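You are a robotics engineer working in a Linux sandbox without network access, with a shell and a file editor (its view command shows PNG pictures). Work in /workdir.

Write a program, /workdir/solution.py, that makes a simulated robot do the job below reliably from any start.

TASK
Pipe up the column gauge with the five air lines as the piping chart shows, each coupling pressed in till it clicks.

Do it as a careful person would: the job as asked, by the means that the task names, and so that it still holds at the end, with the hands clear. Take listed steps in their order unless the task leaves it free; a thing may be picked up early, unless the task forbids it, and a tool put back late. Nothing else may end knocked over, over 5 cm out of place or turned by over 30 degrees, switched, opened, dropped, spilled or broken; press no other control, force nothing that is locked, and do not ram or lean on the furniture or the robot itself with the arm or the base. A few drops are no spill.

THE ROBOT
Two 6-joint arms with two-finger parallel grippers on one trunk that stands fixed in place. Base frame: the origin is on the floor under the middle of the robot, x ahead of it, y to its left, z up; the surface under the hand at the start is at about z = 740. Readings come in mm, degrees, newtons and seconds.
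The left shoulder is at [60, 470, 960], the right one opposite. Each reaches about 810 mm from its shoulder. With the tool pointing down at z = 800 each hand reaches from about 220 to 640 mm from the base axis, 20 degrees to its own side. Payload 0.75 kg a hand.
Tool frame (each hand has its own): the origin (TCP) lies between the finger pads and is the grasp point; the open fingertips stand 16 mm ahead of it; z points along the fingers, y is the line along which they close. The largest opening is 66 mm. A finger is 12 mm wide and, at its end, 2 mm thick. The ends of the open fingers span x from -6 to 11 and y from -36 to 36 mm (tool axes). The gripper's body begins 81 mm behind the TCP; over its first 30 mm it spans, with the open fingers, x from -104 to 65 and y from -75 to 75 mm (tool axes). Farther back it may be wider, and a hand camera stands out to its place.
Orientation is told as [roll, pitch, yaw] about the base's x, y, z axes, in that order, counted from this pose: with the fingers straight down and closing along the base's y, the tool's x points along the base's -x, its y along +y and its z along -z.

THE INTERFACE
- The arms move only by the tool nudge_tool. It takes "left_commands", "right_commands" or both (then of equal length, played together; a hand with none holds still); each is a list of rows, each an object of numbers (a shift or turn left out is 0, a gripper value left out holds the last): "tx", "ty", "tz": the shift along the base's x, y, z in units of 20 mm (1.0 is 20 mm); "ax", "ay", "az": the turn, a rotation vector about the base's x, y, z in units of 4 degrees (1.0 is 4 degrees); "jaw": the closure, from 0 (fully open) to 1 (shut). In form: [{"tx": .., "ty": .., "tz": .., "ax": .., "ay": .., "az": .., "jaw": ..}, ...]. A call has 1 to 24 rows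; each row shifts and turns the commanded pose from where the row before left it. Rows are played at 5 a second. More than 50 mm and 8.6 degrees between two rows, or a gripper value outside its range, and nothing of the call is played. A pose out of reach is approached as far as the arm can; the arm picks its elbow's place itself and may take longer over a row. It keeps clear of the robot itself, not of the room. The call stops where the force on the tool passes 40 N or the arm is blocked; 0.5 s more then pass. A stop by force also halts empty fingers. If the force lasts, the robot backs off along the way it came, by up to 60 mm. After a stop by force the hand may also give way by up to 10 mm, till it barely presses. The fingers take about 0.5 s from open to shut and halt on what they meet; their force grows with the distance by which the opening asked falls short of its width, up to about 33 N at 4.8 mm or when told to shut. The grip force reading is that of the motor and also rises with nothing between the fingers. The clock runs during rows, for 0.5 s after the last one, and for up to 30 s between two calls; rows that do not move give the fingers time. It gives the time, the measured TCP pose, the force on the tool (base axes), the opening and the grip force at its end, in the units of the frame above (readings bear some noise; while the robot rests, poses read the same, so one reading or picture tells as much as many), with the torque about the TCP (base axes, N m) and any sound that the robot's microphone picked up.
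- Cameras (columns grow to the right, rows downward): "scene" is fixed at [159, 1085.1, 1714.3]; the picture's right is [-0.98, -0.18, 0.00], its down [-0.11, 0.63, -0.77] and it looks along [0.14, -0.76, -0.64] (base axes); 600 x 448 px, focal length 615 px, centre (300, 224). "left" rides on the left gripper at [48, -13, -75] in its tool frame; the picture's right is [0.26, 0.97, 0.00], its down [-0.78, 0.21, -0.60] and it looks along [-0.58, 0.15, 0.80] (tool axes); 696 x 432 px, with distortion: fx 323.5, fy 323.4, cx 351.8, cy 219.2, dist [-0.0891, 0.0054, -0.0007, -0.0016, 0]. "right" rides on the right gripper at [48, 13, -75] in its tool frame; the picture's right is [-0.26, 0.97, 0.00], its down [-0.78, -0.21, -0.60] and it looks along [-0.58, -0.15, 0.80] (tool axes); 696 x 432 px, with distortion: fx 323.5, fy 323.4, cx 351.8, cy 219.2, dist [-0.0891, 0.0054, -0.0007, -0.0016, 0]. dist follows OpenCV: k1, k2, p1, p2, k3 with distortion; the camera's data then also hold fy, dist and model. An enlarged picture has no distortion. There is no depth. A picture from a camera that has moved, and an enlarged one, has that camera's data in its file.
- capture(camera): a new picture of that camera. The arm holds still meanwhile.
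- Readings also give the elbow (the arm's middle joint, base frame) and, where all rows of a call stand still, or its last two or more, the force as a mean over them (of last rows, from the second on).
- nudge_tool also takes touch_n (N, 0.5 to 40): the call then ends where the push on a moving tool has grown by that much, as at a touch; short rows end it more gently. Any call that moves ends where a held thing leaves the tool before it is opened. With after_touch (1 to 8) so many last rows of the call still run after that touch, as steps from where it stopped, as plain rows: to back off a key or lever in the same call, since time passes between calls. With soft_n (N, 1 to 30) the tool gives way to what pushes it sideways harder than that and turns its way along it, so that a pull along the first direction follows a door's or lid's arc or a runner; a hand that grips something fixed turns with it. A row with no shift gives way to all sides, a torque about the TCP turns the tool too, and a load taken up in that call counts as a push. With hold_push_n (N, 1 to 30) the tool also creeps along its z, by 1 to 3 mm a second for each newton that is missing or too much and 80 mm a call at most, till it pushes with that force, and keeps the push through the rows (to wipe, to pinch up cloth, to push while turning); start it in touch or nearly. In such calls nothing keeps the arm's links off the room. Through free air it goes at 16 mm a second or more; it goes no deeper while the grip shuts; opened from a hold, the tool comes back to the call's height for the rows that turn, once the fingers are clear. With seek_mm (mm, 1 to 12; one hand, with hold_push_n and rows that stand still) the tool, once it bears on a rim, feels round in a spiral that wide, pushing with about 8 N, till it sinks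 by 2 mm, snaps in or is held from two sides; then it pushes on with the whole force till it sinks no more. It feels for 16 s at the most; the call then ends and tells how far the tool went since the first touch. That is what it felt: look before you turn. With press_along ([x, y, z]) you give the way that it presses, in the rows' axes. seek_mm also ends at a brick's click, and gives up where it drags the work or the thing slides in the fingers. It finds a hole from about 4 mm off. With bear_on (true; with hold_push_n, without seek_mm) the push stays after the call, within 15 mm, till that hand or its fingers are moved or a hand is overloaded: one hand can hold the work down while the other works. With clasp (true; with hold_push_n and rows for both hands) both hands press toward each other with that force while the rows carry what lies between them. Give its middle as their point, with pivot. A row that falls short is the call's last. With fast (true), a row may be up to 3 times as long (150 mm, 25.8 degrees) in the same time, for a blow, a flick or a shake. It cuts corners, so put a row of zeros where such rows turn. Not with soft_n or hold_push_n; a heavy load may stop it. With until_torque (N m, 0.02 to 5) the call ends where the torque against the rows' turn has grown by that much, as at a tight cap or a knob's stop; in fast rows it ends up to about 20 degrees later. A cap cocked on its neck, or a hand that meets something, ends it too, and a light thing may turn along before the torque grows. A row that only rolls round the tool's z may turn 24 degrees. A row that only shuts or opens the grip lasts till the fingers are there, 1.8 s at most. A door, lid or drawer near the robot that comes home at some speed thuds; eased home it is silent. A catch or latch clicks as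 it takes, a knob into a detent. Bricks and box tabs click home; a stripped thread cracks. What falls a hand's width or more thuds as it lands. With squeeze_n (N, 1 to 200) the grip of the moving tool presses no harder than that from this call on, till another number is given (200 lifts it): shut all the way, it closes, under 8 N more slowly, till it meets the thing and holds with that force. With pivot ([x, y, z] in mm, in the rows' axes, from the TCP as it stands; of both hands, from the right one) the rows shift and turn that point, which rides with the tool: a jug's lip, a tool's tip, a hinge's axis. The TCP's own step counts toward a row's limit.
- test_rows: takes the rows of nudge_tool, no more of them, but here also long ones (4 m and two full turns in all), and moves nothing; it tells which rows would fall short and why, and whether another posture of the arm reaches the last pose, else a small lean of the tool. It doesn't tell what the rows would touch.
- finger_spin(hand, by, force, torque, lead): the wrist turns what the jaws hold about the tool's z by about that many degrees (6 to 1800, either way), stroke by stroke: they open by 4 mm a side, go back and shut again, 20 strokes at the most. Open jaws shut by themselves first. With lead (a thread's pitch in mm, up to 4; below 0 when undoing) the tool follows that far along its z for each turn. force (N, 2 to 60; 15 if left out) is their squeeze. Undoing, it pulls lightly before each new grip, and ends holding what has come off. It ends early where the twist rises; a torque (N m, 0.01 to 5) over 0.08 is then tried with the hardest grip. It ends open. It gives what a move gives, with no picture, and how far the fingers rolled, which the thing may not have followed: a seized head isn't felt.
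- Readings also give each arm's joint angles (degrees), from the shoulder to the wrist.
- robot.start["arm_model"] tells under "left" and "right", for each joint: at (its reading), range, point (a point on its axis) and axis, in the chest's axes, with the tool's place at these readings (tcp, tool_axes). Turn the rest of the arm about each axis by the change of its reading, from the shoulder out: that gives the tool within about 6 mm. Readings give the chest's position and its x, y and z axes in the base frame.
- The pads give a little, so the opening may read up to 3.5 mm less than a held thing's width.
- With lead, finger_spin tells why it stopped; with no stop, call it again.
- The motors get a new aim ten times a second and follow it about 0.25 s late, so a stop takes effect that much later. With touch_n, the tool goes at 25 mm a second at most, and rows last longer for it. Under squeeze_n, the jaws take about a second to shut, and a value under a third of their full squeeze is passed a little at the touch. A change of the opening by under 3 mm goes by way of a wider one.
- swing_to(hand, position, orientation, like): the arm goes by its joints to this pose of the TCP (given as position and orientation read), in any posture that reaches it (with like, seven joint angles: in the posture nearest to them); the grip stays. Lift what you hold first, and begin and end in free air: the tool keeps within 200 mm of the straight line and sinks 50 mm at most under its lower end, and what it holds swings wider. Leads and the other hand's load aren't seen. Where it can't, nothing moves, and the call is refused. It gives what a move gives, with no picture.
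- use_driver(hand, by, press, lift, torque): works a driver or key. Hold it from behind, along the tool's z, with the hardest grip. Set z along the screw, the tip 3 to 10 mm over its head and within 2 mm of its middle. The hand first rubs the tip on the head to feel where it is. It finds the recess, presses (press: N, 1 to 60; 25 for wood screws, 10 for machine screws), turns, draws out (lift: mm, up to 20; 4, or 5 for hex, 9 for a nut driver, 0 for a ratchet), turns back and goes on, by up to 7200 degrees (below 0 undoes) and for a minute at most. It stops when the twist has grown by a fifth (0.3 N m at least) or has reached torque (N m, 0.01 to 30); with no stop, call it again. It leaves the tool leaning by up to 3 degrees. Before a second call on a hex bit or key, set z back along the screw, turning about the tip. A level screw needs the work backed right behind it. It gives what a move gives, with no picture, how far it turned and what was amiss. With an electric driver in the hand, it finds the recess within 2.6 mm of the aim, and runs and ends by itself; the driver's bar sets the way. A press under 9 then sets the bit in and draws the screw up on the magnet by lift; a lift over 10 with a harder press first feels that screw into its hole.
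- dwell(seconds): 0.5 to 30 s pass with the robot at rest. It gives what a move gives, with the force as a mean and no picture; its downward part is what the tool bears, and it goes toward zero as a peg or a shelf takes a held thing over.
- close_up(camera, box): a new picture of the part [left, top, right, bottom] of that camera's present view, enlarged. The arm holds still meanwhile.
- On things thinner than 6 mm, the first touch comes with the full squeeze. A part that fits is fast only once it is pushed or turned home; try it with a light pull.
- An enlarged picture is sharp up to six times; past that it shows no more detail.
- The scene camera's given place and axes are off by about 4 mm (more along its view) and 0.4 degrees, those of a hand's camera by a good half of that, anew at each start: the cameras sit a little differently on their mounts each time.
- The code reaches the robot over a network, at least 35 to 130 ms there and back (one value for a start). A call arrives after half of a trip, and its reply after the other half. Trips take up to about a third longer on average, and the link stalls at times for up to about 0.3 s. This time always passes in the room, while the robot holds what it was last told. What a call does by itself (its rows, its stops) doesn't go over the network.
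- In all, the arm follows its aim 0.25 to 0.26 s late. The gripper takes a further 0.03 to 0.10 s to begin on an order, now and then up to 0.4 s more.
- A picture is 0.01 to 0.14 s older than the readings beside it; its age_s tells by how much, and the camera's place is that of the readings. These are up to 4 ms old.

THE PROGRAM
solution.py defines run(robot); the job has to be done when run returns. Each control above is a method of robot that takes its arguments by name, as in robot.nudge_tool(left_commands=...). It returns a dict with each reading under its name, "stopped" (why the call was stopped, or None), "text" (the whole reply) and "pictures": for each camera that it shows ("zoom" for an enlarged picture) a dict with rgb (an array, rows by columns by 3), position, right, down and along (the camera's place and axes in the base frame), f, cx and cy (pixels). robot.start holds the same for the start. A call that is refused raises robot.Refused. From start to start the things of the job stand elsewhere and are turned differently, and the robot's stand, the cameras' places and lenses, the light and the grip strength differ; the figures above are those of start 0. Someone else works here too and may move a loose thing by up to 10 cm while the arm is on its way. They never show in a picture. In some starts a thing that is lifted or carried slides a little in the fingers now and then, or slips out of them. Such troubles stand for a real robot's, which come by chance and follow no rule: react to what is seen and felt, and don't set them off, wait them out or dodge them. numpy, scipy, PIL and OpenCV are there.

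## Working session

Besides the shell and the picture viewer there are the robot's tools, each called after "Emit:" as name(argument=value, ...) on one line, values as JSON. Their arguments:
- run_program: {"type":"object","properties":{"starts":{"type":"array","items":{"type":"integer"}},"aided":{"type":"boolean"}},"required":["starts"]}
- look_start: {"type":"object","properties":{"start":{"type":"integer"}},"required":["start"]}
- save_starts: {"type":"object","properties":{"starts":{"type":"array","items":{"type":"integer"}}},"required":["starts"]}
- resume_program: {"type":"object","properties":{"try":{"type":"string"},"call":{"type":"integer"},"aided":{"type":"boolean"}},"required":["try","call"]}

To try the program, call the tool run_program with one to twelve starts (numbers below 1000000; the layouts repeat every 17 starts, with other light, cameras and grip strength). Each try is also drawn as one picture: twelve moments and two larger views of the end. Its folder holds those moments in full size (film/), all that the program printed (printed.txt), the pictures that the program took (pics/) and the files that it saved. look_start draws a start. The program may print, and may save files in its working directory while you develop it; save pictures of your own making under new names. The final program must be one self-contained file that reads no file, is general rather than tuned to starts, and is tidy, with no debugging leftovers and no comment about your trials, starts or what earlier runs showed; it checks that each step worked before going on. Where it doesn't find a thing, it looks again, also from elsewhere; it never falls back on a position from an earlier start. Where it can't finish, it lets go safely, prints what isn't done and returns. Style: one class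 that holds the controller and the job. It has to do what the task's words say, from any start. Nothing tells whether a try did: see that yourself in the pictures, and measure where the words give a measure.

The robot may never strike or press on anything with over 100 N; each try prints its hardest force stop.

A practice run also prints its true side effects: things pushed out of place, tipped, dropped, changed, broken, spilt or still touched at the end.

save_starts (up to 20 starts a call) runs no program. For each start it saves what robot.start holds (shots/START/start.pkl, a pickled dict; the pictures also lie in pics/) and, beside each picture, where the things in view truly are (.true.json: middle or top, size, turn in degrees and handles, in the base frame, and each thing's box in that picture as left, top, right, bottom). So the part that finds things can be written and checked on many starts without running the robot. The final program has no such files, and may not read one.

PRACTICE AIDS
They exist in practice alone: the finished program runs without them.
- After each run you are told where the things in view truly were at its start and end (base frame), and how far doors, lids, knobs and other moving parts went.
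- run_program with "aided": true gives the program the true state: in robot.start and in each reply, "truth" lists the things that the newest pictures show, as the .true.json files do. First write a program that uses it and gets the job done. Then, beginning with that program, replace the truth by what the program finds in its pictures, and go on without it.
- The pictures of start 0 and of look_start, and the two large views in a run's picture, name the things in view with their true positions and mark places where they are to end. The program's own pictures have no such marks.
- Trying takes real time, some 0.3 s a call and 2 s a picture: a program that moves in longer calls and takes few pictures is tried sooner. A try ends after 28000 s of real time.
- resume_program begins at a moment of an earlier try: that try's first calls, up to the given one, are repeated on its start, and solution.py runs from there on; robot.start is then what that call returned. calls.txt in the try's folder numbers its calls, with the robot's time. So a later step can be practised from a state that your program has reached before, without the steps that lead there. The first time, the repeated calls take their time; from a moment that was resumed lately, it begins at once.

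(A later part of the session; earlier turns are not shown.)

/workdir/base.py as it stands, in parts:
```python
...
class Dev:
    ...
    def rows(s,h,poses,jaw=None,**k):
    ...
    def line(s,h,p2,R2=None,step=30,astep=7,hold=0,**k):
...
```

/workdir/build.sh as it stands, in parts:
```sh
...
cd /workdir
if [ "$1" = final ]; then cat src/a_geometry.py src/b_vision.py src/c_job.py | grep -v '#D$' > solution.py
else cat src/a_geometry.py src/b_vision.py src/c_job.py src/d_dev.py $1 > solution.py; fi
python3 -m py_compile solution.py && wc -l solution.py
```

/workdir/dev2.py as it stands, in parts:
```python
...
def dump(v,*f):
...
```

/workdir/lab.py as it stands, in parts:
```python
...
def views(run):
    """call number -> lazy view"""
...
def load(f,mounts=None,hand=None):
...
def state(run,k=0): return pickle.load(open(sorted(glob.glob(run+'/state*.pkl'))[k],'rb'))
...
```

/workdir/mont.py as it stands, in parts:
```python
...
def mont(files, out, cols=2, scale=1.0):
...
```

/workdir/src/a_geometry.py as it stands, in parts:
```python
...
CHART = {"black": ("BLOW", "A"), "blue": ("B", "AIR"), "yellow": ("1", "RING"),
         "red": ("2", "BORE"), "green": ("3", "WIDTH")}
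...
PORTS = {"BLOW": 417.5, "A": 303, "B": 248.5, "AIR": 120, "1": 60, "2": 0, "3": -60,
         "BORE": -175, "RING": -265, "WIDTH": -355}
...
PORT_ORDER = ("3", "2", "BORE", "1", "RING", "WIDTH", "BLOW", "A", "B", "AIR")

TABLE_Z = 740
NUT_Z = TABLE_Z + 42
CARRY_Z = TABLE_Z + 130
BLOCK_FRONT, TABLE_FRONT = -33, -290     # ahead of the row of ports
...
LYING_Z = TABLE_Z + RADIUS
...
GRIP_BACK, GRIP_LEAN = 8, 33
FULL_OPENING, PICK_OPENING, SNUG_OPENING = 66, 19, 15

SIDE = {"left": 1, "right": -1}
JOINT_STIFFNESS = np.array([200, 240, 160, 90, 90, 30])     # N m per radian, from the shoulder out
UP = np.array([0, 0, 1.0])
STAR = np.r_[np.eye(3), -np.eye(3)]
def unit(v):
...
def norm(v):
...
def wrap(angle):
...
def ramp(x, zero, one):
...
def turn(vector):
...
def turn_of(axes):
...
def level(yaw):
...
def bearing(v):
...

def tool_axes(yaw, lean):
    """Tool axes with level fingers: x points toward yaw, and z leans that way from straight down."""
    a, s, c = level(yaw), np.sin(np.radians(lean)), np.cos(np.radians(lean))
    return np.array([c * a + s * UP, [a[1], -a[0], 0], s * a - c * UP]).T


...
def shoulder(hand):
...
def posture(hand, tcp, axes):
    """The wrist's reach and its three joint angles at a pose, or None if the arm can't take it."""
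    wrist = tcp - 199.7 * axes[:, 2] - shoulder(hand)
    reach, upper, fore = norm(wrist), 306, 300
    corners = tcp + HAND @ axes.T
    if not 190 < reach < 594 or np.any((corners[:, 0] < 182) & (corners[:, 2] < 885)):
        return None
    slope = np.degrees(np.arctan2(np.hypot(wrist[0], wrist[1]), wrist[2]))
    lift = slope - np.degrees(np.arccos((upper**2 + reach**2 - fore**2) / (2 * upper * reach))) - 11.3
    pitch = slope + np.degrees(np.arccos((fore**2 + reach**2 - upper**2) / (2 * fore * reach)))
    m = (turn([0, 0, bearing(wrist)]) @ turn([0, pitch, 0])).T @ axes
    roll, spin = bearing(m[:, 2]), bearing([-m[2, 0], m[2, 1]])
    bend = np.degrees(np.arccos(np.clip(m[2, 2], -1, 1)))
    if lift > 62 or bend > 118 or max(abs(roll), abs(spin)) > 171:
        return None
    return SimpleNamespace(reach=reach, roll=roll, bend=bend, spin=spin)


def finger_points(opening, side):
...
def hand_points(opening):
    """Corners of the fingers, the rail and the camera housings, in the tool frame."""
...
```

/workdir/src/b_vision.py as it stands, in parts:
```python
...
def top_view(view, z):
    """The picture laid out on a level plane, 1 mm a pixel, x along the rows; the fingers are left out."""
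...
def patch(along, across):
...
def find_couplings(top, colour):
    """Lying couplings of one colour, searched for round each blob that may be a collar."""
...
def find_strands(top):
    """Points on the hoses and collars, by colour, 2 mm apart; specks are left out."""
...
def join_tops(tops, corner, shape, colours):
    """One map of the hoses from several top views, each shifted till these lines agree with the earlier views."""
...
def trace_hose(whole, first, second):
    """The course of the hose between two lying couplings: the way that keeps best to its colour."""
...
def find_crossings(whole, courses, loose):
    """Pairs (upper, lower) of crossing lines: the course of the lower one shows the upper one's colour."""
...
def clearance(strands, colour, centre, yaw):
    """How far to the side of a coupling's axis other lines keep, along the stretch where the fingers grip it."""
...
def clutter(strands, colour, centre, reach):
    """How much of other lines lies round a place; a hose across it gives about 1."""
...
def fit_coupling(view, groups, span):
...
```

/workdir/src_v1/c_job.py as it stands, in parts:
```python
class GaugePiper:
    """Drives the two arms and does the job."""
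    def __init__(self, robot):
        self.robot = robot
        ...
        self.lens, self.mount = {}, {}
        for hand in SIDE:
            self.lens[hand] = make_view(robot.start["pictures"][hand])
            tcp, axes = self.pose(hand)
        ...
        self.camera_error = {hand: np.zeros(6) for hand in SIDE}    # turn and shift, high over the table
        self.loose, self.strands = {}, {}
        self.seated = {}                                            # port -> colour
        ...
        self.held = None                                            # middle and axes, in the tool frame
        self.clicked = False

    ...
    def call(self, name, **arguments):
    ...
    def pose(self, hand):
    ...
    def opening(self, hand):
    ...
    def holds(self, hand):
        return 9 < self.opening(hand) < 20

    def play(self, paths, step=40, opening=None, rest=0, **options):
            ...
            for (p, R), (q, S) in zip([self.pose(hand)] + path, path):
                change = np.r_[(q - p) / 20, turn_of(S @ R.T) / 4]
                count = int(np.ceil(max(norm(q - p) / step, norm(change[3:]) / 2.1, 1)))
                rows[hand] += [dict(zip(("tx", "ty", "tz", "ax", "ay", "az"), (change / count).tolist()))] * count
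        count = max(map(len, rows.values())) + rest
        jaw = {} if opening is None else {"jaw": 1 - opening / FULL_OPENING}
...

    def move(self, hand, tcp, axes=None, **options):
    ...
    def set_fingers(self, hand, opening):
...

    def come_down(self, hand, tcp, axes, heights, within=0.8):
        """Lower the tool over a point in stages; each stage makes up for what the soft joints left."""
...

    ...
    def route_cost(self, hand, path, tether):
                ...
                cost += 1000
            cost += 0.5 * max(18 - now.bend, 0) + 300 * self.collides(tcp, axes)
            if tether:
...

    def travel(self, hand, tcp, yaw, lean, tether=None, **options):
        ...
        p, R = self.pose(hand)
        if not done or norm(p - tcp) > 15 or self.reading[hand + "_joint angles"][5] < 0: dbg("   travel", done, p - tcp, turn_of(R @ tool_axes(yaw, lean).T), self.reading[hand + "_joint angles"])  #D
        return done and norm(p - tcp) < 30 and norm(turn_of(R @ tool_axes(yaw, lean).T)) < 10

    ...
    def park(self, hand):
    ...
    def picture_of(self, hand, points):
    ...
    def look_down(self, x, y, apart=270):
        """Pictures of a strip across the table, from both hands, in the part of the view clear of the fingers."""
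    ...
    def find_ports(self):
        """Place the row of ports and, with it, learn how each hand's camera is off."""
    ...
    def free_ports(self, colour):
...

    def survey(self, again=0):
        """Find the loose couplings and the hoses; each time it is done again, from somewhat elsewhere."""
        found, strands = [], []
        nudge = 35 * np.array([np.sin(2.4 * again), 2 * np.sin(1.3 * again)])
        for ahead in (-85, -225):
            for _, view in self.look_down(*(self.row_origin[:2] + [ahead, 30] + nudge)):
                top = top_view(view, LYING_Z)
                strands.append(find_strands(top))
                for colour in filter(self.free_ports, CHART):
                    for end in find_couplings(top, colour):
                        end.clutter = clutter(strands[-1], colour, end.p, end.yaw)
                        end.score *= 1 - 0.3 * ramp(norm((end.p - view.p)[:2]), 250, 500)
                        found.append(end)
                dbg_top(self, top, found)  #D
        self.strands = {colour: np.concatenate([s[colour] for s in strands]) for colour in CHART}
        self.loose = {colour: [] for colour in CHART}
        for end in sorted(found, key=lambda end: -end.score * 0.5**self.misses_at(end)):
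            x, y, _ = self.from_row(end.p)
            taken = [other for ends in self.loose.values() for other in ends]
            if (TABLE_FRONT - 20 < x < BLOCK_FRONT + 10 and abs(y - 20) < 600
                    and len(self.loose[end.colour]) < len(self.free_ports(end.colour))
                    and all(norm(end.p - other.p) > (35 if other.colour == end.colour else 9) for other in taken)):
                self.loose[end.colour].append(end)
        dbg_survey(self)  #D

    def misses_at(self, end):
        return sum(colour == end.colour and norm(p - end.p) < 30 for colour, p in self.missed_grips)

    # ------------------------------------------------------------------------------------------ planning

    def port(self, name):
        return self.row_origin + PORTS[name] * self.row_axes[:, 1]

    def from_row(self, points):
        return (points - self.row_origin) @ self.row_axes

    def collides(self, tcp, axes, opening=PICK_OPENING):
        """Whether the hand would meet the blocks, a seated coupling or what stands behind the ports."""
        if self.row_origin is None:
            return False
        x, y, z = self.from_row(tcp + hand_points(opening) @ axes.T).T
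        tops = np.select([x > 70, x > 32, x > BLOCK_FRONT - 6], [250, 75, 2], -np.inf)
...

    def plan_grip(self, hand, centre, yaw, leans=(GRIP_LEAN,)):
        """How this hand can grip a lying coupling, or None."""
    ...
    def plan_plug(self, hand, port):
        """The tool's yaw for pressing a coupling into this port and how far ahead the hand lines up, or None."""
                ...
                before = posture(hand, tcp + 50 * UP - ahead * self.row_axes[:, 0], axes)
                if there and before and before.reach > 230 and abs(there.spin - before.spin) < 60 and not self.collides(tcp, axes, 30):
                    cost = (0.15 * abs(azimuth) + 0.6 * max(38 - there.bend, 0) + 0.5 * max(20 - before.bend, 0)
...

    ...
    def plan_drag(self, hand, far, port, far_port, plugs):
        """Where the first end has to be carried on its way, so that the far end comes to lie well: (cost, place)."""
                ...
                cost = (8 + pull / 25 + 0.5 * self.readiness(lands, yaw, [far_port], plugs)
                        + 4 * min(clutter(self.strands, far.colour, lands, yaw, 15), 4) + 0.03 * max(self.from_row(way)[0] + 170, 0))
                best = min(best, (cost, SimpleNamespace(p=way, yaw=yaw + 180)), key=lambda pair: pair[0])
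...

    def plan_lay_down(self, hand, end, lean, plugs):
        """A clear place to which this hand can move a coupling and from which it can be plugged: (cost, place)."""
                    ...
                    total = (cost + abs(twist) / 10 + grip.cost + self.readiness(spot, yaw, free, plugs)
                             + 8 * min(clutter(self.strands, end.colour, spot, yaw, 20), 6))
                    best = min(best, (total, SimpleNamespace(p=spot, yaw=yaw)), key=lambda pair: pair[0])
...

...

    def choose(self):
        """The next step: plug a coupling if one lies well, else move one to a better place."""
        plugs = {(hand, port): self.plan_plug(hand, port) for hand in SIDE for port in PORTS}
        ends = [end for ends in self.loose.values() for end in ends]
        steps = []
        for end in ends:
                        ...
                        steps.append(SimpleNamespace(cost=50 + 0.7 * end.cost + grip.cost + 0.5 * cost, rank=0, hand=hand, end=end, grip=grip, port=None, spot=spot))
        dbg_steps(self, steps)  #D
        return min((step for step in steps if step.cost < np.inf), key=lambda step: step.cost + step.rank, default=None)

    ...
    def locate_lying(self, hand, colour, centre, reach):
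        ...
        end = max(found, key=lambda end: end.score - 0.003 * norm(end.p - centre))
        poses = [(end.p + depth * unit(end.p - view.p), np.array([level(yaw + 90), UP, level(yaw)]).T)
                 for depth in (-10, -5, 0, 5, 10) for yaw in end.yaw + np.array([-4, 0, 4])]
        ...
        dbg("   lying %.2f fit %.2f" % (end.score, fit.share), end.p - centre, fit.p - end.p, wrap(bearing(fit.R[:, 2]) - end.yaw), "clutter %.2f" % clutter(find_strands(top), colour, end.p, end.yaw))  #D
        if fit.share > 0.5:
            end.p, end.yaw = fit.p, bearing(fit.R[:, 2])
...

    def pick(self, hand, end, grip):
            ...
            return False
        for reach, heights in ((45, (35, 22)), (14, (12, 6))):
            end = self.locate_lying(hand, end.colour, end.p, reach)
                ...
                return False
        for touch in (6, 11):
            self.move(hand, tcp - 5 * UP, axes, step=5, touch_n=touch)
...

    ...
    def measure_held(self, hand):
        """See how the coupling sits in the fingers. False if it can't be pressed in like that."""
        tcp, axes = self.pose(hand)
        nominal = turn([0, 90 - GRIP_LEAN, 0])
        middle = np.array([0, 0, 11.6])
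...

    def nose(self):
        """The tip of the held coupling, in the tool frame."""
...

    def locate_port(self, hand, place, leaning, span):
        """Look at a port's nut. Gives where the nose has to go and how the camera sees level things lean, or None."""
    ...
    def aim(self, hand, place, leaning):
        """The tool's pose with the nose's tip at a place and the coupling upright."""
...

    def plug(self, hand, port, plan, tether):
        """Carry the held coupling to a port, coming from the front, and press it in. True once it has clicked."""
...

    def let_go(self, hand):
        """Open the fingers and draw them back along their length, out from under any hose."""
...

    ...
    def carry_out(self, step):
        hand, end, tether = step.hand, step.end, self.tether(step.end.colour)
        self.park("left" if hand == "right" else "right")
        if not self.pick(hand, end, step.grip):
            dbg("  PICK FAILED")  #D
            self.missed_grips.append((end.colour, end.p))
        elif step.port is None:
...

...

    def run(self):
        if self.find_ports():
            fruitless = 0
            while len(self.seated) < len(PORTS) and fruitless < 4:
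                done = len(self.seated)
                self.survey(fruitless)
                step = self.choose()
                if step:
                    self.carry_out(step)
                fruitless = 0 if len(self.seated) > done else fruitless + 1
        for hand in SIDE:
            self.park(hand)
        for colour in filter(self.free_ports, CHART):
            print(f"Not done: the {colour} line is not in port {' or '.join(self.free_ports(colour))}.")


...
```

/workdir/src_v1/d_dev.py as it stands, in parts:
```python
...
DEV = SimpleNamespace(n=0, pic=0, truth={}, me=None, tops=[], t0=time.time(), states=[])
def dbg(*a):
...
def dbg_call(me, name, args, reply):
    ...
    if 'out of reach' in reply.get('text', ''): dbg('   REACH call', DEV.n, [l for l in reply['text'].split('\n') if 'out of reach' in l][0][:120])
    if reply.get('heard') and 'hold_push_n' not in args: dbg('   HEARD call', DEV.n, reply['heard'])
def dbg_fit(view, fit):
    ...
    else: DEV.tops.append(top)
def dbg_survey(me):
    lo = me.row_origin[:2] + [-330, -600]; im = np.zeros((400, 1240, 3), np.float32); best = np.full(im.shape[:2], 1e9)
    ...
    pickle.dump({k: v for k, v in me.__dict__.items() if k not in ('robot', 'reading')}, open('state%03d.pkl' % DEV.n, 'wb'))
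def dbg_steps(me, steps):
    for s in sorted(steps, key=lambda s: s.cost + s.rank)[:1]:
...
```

```bash
cd /workdir && cat > ed.py <<'E'
def sub(path, old, new, count=1):
    s=open(path).read(); assert old in s, old[:60]; open(path,'w').write(s.replace(old,new,count))
def between(path, a, b, new):
    s=open(path).read(); i=s.index(a); j=s.index(b,i); open(path,'w').write(s[:i]+new+s[j:])
A,B,C,D='src/a_geometry.py','src/b_vision.py','src/c_job.py','src/d_dev.py'
E
python3 - <<'E'
from ed import *
between(C,"        self.loose, self.strands","        self.clicked = False",'''        self.port_offsets = {hand: {} for hand in SIDE}             # port -> where the hand found it instead
        self.loose, self.strands, self.crossings = {}, {}, []
        self.seated = {}                                            # port -> colour
        self.missed_grips, self.missed_ports = [], []
        self.held = NOMINAL_HOLD
''')
sub(A,"FULL_OPENING, PICK","NOMINAL_HOLD = np.array([7.0, 0, 15]), Rotation.from_euler(\"y\", 90 - GRIP_LEAN, degrees=True).as_matrix()\nFULL_OPENING, PICK")
sub(C,"return 9 < self.opening(hand) < 20","return 9 < self.opening(hand) < 14.2")
sub(C,"norm(p - tcp) < 30 and","norm(p - tcp) < 45 and")
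sub(C,"norm(p - tcp) > 15 or","norm(p - tcp) > 30 or")
sub(C,'''    def come_down(self''','''    def felt(self, hand, *rows):
        """The mean force on the tool once it has come to rest after these rows."""
        reply = self.call("nudge_tool", **{hand + "_commands": [*rows, {}, {}, {}]})
        return np.array(reply.get(hand + "_mean force", reply[hand + "_contact_force"]), float)

    def bear(self, hand, force, wanted):
        """Change the force on the held coupling's nose toward a wanted one, by flexing the soft joints."""
        tcp, axes = self.pose(hand)
        base, elbow, wrist = shoulder(hand), np.array(self.reading[hand + "_elbow"]), tcp - HAND_LENGTH * axes[:, 2]
        across = unit(np.cross(UP, wrist - base))
        joints = np.array([UP, across, across, unit(wrist - elbow), unit(np.cross(wrist - elbow, axes[:, 2])), axes[:, 2]])
        pivots = np.array([base, base, elbow, wrist, wrist, wrist])
        flex = np.cross(joints, tcp + axes @ self.nose() - pivots) @ (force - wanted) * 0.8e-3 / JOINT_STIFFNESS
        shift, swing = flex @ np.cross(joints, tcp - pivots), np.degrees(flex @ joints)
        share = 8 / max(norm(shift), 8)
        return self.felt(hand, row_of(share * shift, share * swing))

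    def come_down(self''')
between(C,"                change = np.r_","        count = max(map",'''                shift, swing = q - p, turn_of(S @ R.T)
                count = int(np.ceil(max(norm(shift) / step, norm(swing) / 8.4, 1)))
                rows[hand] += [row_of(shift / count, swing / count)] * count
''')
sub(A,"def tool_axes(",'''def row_of(shift, swing):
    """A shift and a turn as a row of nudge_tool."""
    return dict(zip(("tx", "ty", "tz", "ax", "ay", "az"), np.r_[shift / 20, swing / 4].tolist()))


def tool_axes(''')
sub(A,"tcp - 199.7 * axes","tcp - HAND_LENGTH * axes")
sub(A,"JOINT_STIFFNESS =","HAND_LENGTH = 199.7                                         # from the wrist to the TCP\nJOINT_STIFFNESS =")
between(C,"    def survey(","    def misses_at",'''    def survey(self, again=0):
        """Find the loose couplings and the hoses; each time it is done again, from somewhat elsewhere."""
        nudge = 35 * np.array([np.sin(2.4 * again), 2 * np.sin(1.3 * again)])
        tops = [top_view(view, LYING_Z) for ahead in (-85, -225)
                for _, view in self.look_down(*(self.row_origin[:2] + [ahead, 30] + nudge))]
        self.read_table(tops)

    def read_table(self, tops):
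        untouched = [colour for colour in CHART if len(self.free_ports(colour)) == 2]
        whole = join_tops(tops, self.row_origin[:2] + [-320, -600], (290, 1240), untouched)
        found = []
        for top in tops:
            for colour in filter(self.free_ports, CHART):
                for end in find_couplings(top, colour):
                    end.score *= 1 - 0.3 * ramp(norm((end.p - top.eye)[:2]), 250, 500)
                    found.append(end)
        self.loose = {colour: [] for colour in CHART}
        for end in sorted(found, key=lambda end: -end.score * 0.5**len(self.misses_at(end))):
            x, y, _ = self.from_row(end.p)
            if (TABLE_FRONT - 20 < x < BLOCK_FRONT + 10 and abs(y - 20) < 600
                    and len(self.loose[end.colour]) < len(self.free_ports(end.colour))
                    and all(norm(end.p - other.p) > (35 if other.colour == end.colour else 9) for other in self.ends())):
                self.loose[end.colour].append(end)
        courses = {colour: trace_hose(whole, *ends) for colour, ends in self.loose.items() if len(ends) == 2}
        self.crossings = find_crossings(whole, courses, self.loose)
        self.strands = find_strands(whole)
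        for colour, course in courses.items():
            self.strands[colour] = self.strands[colour][cdist(self.strands[colour], course + whole.corner).min(1) < 7]
        for end in self.ends():
            body = end.p[:2] + patch(range(-20, 10, 2), (-6, -2, 2, 6)) @ turn([0, 0, -end.yaw])[:2, :2]
            self.strands[end.colour] = np.r_[self.strands[end.colour], body]
        for end in self.ends():
            end.clearance = clearance(self.strands, end.colour, end.p, end.yaw)
        dbg_survey(self, whole, tops)  #D

    def ends(self):
        return [end for ends in self.loose.values() for end in ends]

''')
between(C,"    def misses_at","    # -----",'''    def misses_at(self, end):
        """The hands that have failed to take this coupling where it lies."""
        return [hand for colour, p, hand in self.missed_grips if colour == end.colour and norm(p - end.p) < 30]

''')
sub(C,"def collides(self, tcp, axes, opening=PICK_OPENING):","def collides(self, tcp, axes):")
sub(C,"hand_points(opening) @","HAND @")
sub(C,"self.collides(tcp, axes, 30)","self.collides(tcp, axes)")
sub(C,"clutter(self.strands, far.colour, lands, yaw, 15), 4)","clutter(self.strands, far.colour, lands, 30), 4)")
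sub(C,"clutter(self.strands, end.colour, spot, yaw, 20), 6)","clutter(self.strands, end.colour, spot, 35), 6)")
between(C,"        ends = [end for ends in self.loose.values() for end in ends]\n        steps","        dbg_steps",'''        steps = [step for end in self.ends() for hand in SIDE for step in self.plugging_steps(hand, end, plugs)]
        if not any(step.cost < 60 for step in steps):
            steps += [step for end in self.ends() for hand in SIDE for step in self.moving_steps(hand, end, plugs)]
''')
sub(C,'''    def choose(self):''','''    def trouble(self, hand, end):
        """How badly a coupling lies: among other lines, poorly seen, or missed before."""
        misses = self.misses_at(end)
        crowding = 80 if end.clearance < 5 else 40 * ramp(end.clearance, 13, 8)
        return crowding + 20 * len(misses) + 15 * misses.count(hand) + 120 * max(0.55 - end.score, 0)

    def depth(self, colour):
        """Lines are taken from the top of the heap, so that none drags another along."""
        return 40 * min(sum(lower == colour for _, lower in self.crossings), 2)

    def plugging_steps(self, hand, end, plugs):
        grip, free = self.plan_grip(hand, end.p, end.yaw), self.free_ports(end.colour)
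        far = next((other for other in self.loose[end.colour] if other is not end), None)
        for port in free:
            if not grip or not plugs[hand, port]:
                continue
            cost, drag = 0, None
            if len(free) == 2:
                far_port = free[1 - free.index(port)]
                cost, drag = self.plan_drag(hand, far, port, far_port, plugs) if far else (60, None)
                cost += 25 * bool(far and (end.p - far.p) @ (self.port(port) - self.port(far_port)) < 0)
            cost += self.trouble(hand, end) + grip.cost + 0.5 * plugs[hand, port].cost
            cost += 15 * sum(miss[0] == port for miss in self.missed_ports)
            rank = 8 * [p for p in PORT_ORDER if p not in self.seated].index(port) + self.depth(end.colour)
            yield SimpleNamespace(cost=cost, rank=rank, hand=hand, end=end, grip=grip, port=port, plug=plugs[hand, port], drag=drag)

    def moving_steps(self, hand, end, plugs):
        awkward = self.misses_at(end) or end.clearance < 11
        grip = self.plan_grip(hand, end.p, end.yaw, (0, 18, GRIP_LEAN) if awkward else (GRIP_LEAN, 18, 0))
        if grip:
            cost, spot = self.plan_lay_down(hand, end, grip.lean, plugs)
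            cost = 50 + 0.7 * self.trouble(hand, end) + grip.cost + 0.5 * cost
            yield SimpleNamespace(cost=cost, rank=0.5 * self.depth(end.colour), hand=hand, end=end, grip=grip, port=None, spot=spot)

    def choose(self):''')
between(C,"        poses = [(end.p + depth","        if fit.share > 0.5:",'''        groups = [[(end.p + depth * unit(end.p - view.p), np.array([level(yaw + 90), UP, level(yaw)]).T)
                   for yaw in end.yaw + np.array([-4, 0, 4])] for depth in np.linspace(-1, 1, 5) * min(reach / 2, 12)]
        fit = fit_coupling(view, groups, 3)
        dbg("   lying %.2f fit %.2f" % (end.score, fit.share), end.p - centre, fit.p - end.p, wrap(bearing(fit.R[:, 2]) - end.yaw), "clear %.1f" % clearance(find_strands(top), colour, end.p, end.yaw))  #D
''')
sub(C,"(14, (12, 6))","(14, (13, 8))")
sub(C,"        for touch in (6, 11):","        self.set_fingers(hand, SNUG_OPENING)\n        for touch in (6, 11):")
between(C,"        nominal = turn([0, 90 - GRIP_LEAN, 0])","    def nose(",'''        nominal, middle = NOMINAL_HOLD[1], np.array([0, 0, 11.6])
        frame = np.r_[middle + 31 * nominal[:, 2] + 9 * STAR, middle - 4 * nominal[:, 2] + 7 * STAR]
        view = self.picture_of(hand, tcp + frame @ axes.T)
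        swivels = [view.axes @ nominal @ turn([0, swivel, 0]) for swivel in range(-18, 19, 6)]
        groups = [[(view.tcp + view.axes @ [0, 0, z] + GRIP_BACK * R[:, 2], R) for R in swivels] for z in range(5, 18, 3)]
        fit = fit_coupling(view, groups, 7)
        self.held = (fit.p - view.tcp) @ view.axes, view.axes.T @ fit.R
        dbg("   held %.2f" % fit.share, self.held[0], turn_of(self.held[1]))  #D
        return fit.share > 0.5 and norm(turn_of(nominal.T @ self.held[1])) < 18

''')
between(C,"    def plug(self","    def let_go",'''    def line_up(self, hand, port, plan, tether=None):
        over = self.port(port) - plan.ahead * self.row_axes[:, 0] + 80 * UP
        return self.travel(hand, over, plan.yaw, GRIP_LEAN - 90, tether, step=30)

    def sight_port(self, hand, port, plan, span):
        """Look for a port's nut, from up to three sides, near where this hand found the nearest other port."""
        known = self.port_offsets[hand]
        place = self.port(port) + (known[min(known, key=lambda other: abs(PORTS[other] - PORTS[port]))] if known else 0)
        frame = np.array([level(plan.yaw), level(plan.yaw + 90), UP]).T
        for stand in ((18 + span, 16, 24), (18 + span, -16, 24), (span, 0, 30)):
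            if not self.move(hand, *self.aim(hand, place + frame @ stand, np.eye(3)), step=25, rest=2):
                return None
            seen = self.locate_port(hand, place, np.eye(3), span)
            if seen:
                dbg("   port off", seen[0] - self.port(port), seen[0] - place)  #D
                return seen
        return None

    def align(self, hand, ports):
        """Learn how far off the hand is in the posture for pressing, at a port that can't be taken for another."""
        for port in ports:
            plan = self.plan_plug(hand, port)
            dbg("ALIGN", hand, port, plan)  #D
            seen = plan and self.line_up(hand, port, plan) and self.sight_port(hand, port, plan, 35)
            if seen:
                self.port_offsets[hand][port] = seen[0] - self.port(port)
            if plan:
                self.line_up(hand, port, plan)
            if seen:
                return

    def plug(self, hand, port, plan, tether):
        """Carry the held coupling to a port, coming from the front, and press it in. True once it has clicked."""
        seen = (self.line_up(hand, port, plan, tether) and self.holds(hand) and self.measure_held(hand)
                and self.sight_port(hand, port, plan, 15))
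        for _ in range(3):
            if not (seen and self.come_down(hand, *self.aim(hand, *seen), (18, 11), within=2.5) and self.holds(hand)):
                return False
            seen = self.locate_port(hand, *seen, 5) or self.sight_port(hand, port, plan, 15)
            if not seen:
                return False
            tcp, axes = self.aim(hand, *seen)
            self.come_down(hand, tcp, axes, (7, 4))
            if self.press(hand, tcp):
                self.port_offsets[hand][port] = seen[0] - self.port(port)
                return True
            self.move(hand, tcp + 15 * UP, step=6)
            if not (self.holds(hand) and self.measure_held(hand)):
                return False
        return False

    def press(self, hand, mouth):
        """Feel for the socket, then press ever harder, with no force sideways, till the coupling clicks."""
        self.clicked = False
        idle = self.felt(hand)
        self.call("nudge_tool", **{hand + "_commands": [{}] * 3}, press_along=[0, 0, -1], hold_push_n=9, seek_mm=4)
        force, found = self.felt(hand), self.pose(hand)[0] - mouth
        dbg("   seek", self.clicked, found, force)  #D
        for _ in range(12):
            sunk = self.pose(hand)[0] - mouth
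            if self.clicked or norm(sunk[:2]) > 5 or not found[2] - 8 < sunk[2] < -4 or force[2] > 19 or not self.holds(hand):
                break
            force = self.bear(hand, force, np.r_[idle[:2] / 2, force[2] + 4])
        dbg("   press", self.clicked, _, self.pose(hand)[0] - mouth, force)  #D
        for _ in range(3):
            if norm(force - idle) > 5:
                force = self.bear(hand, force, idle)
        return self.clicked

''')
sub(C,"self.missed_grips.append((end.colour, end.p))","self.missed_grips.append((end.colour, end.p, hand))")
between(C,"    def run(self):","        for hand in SIDE:\n            self.park",'''    def run(self):
        if self.find_ports():
            for hand, ports in LONE_PORTS.items():
                self.park(OTHER[hand])
                self.align(hand, ports)
            fruitless = 0
            while len(self.seated) < len(PORTS) and fruitless < 7:
                done = len(self.seated)
                self.survey(fruitless)
                step = self.choose()
                if step:
                    self.carry_out(step)
                fruitless = 0 if len(self.seated) > done else fruitless + 1
''')
sub(C,'self.park("left" if hand == "right" else "right")','self.park(OTHER[hand])')
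sub(A,'''SIDE = {"left": 1, "right": -1}
''','''SIDE, OTHER = {"left": 1, "right": -1}, {"left": "right", "right": "left"}
''')
sub(A,'''
TABLE_Z = 740''','''LONE_PORTS = {"left": ("BLOW",), "right": ("BORE", "RING", "WIDTH")}      # far from their neighbours

TABLE_Z = 740''')
between(D,"def dbg_survey","def dbg_steps",'''def dbg_survey(me, whole, tops):
    im = whole.rgb[::-1, ::-1, ::-1].astype(np.uint8).copy(); lo = whole.corner; px = lambda p: (int(1239 - p[1] + lo[1]), int(289 - p[0] + lo[0])); out = []
    for c, ends in me.loose.items():
        for e in ends:
            cv2.line(im, px(e.p + 24 * level(e.yaw)), px(e.p + 45 * level(e.yaw)), (255, 0, 255), 1); cv2.putText(im, '%s%.1f/%.0f' % (c[:3], e.score, e.clearance), px(e.p + [-22, 30, 0]), 0, .4, (255, 0, 255), 1)
            T = [t['centre'] for t in getattr(DEV, 'all', []) if t['name'] == c + ' coupling']
            out.append('%s(%.0f,%.0f,%.0f s%.2f c%.0f%s)' % (c[:3], *e.p[:2], e.yaw, e.score, e.clearance, ' e%.0f' % min(norm(e.p - t) for t in T) if T else ''))
    DEV.all = []
    cv2.putText(im, str(DEV.n), (5, 22), 0, .7, (255, 0, 255), 2); cv2.imwrite('map%03d.jpg' % DEV.n, im)
    dbg('SURVEY call', DEV.n, 't=%.0f real %.0f' % (me.reading['clock'], time.time() - DEV.t0), *out, *['%s>%s' % (a[:3], b[:3]) for a, b in me.crossings])
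    pickle.dump({k: v for k, v in me.__dict__.items() if k not in ('robot', 'reading')}, open('state%03d.pkl' % DEV.n, 'wb'))
''')
sub(D,"'hold_push_n' not in args: dbg('   HEARD","reply['heard'] != 'snap': dbg('   HEARD")
E
./build.sh && cat > k.py <<'E'
from lab import *
from mont import mont
import time,sys,os
os.chdir('v'); maps=[]
for run in sorted(glob.glob('../runs/016_start*')):
    st=state(run); V=views(run); n=int(sorted(glob.glob(run+'/state*.pkl'))[0][-7:-4]); tops=[]; t=time.time()
    me=S.GaugePiper.__new__(S.GaugePiper); me.__dict__.update(st); me.reading={'clock':0}
    for k,c in enumerate([c for c in V if c<=n][-8:]):
        hand='left' if k%4<2 else 'right'; v=load(V[c],st['mount'],hand); e=st['camera_error'][hand]; off,mt=st['mount'][hand]
        v.tcp=v.tcp+e[3:]; v.R=S.turn(e[:3])@v.R; v.axes=v.R@mt.T; v.p=v.tcp+v.axes@off; v.fingers=[v.tcp+S.finger_points(0,s)@v.axes.T for s in(1,-1)]
        tops.append(S.top_view(v,747))
    S.DEV.n=int(run[-1]); S.dbg=lambda *a:print(*a) if a[0]=='STEP' else 0
    me.read_table(tops); t1=time.time(); me.choose(); print('%.1f %.1f'%(t1-t,time.time()-t1),me.crossings)
    maps.append(cv2.imread('map%03d.jpg'%S.DEV.n))
mont(maps[:4],'m.jpg',1,1); mont(maps[4:],'m2.jpg',1,1)
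E
python3 k.py | cut -c1-200
```

```text
1249 solution.py
STEP left green [474.4 293.1] -> 3 cost 14.588925957074434 rank 0 lean 33 skew -6 az -29.808940708771132 ahead 130 drag None
4.8 0.2 [('red', 'blue'), ('green', 'blue'), ('green', 'yellow'), ('green', 'red')]
STEP left yellow [473.6 313.3] -> 1 cost 0.09724422641442984 rank 24 lean 33 skew 0 az 0.02015873246892852 ahead 130 drag None
4.7 0.2 [('black', 'green'), ('red', 'green')]
STEP left green [357.3 261.8] -> 3 cost 33.21337177912787 rank 0 lean 33 skew 0 az -20.41063180153955 ahead 130 drag None
4.6 0.1 [('green', 'black'), ('green', 'yellow')]
STEP right red [ 389.8 -230.3] -> BORE cost 18.585096115433416 rank 16 lean 33 skew 0 az -15.516741411845913 ahead 130 drag [ 375.5 -446.8]
4.7 0.2 [('green', 'blue')]
STEP left red [414.9 250.4] -> 2 cost 0.4460776791349019 rank 8 lean 33 skew 0 az -5.6788287619313 ahead 130 drag None
4.6 0.2 [('red', 'blue')]
STEP left yellow [479.7 255.2] -> 1 cost 0.0 rank 24 lean 33 skew 0 az 0.2690842225155734 ahead 130 drag None
4.6 0.2 [('red', 'blue'), ('red', 'green'), ('green', 'red')]
STEP left green [425.9 329.3] -> 3 cost 10.658371716496823 rank 0 lean 33 skew 0 az -34.85271358635765 ahead 130 drag None
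4.1 0.1 [('black', 'red')]
STEP left yellow [472.  238.2] -> 1 cost 5.500632605722512 rank 24 lean 33 skew 0 az -20.735282764481042 ahead 130 drag None
4.1 0.1 [('blue', 'red'), ('blue', 'green'), ('red', 'green')]
```

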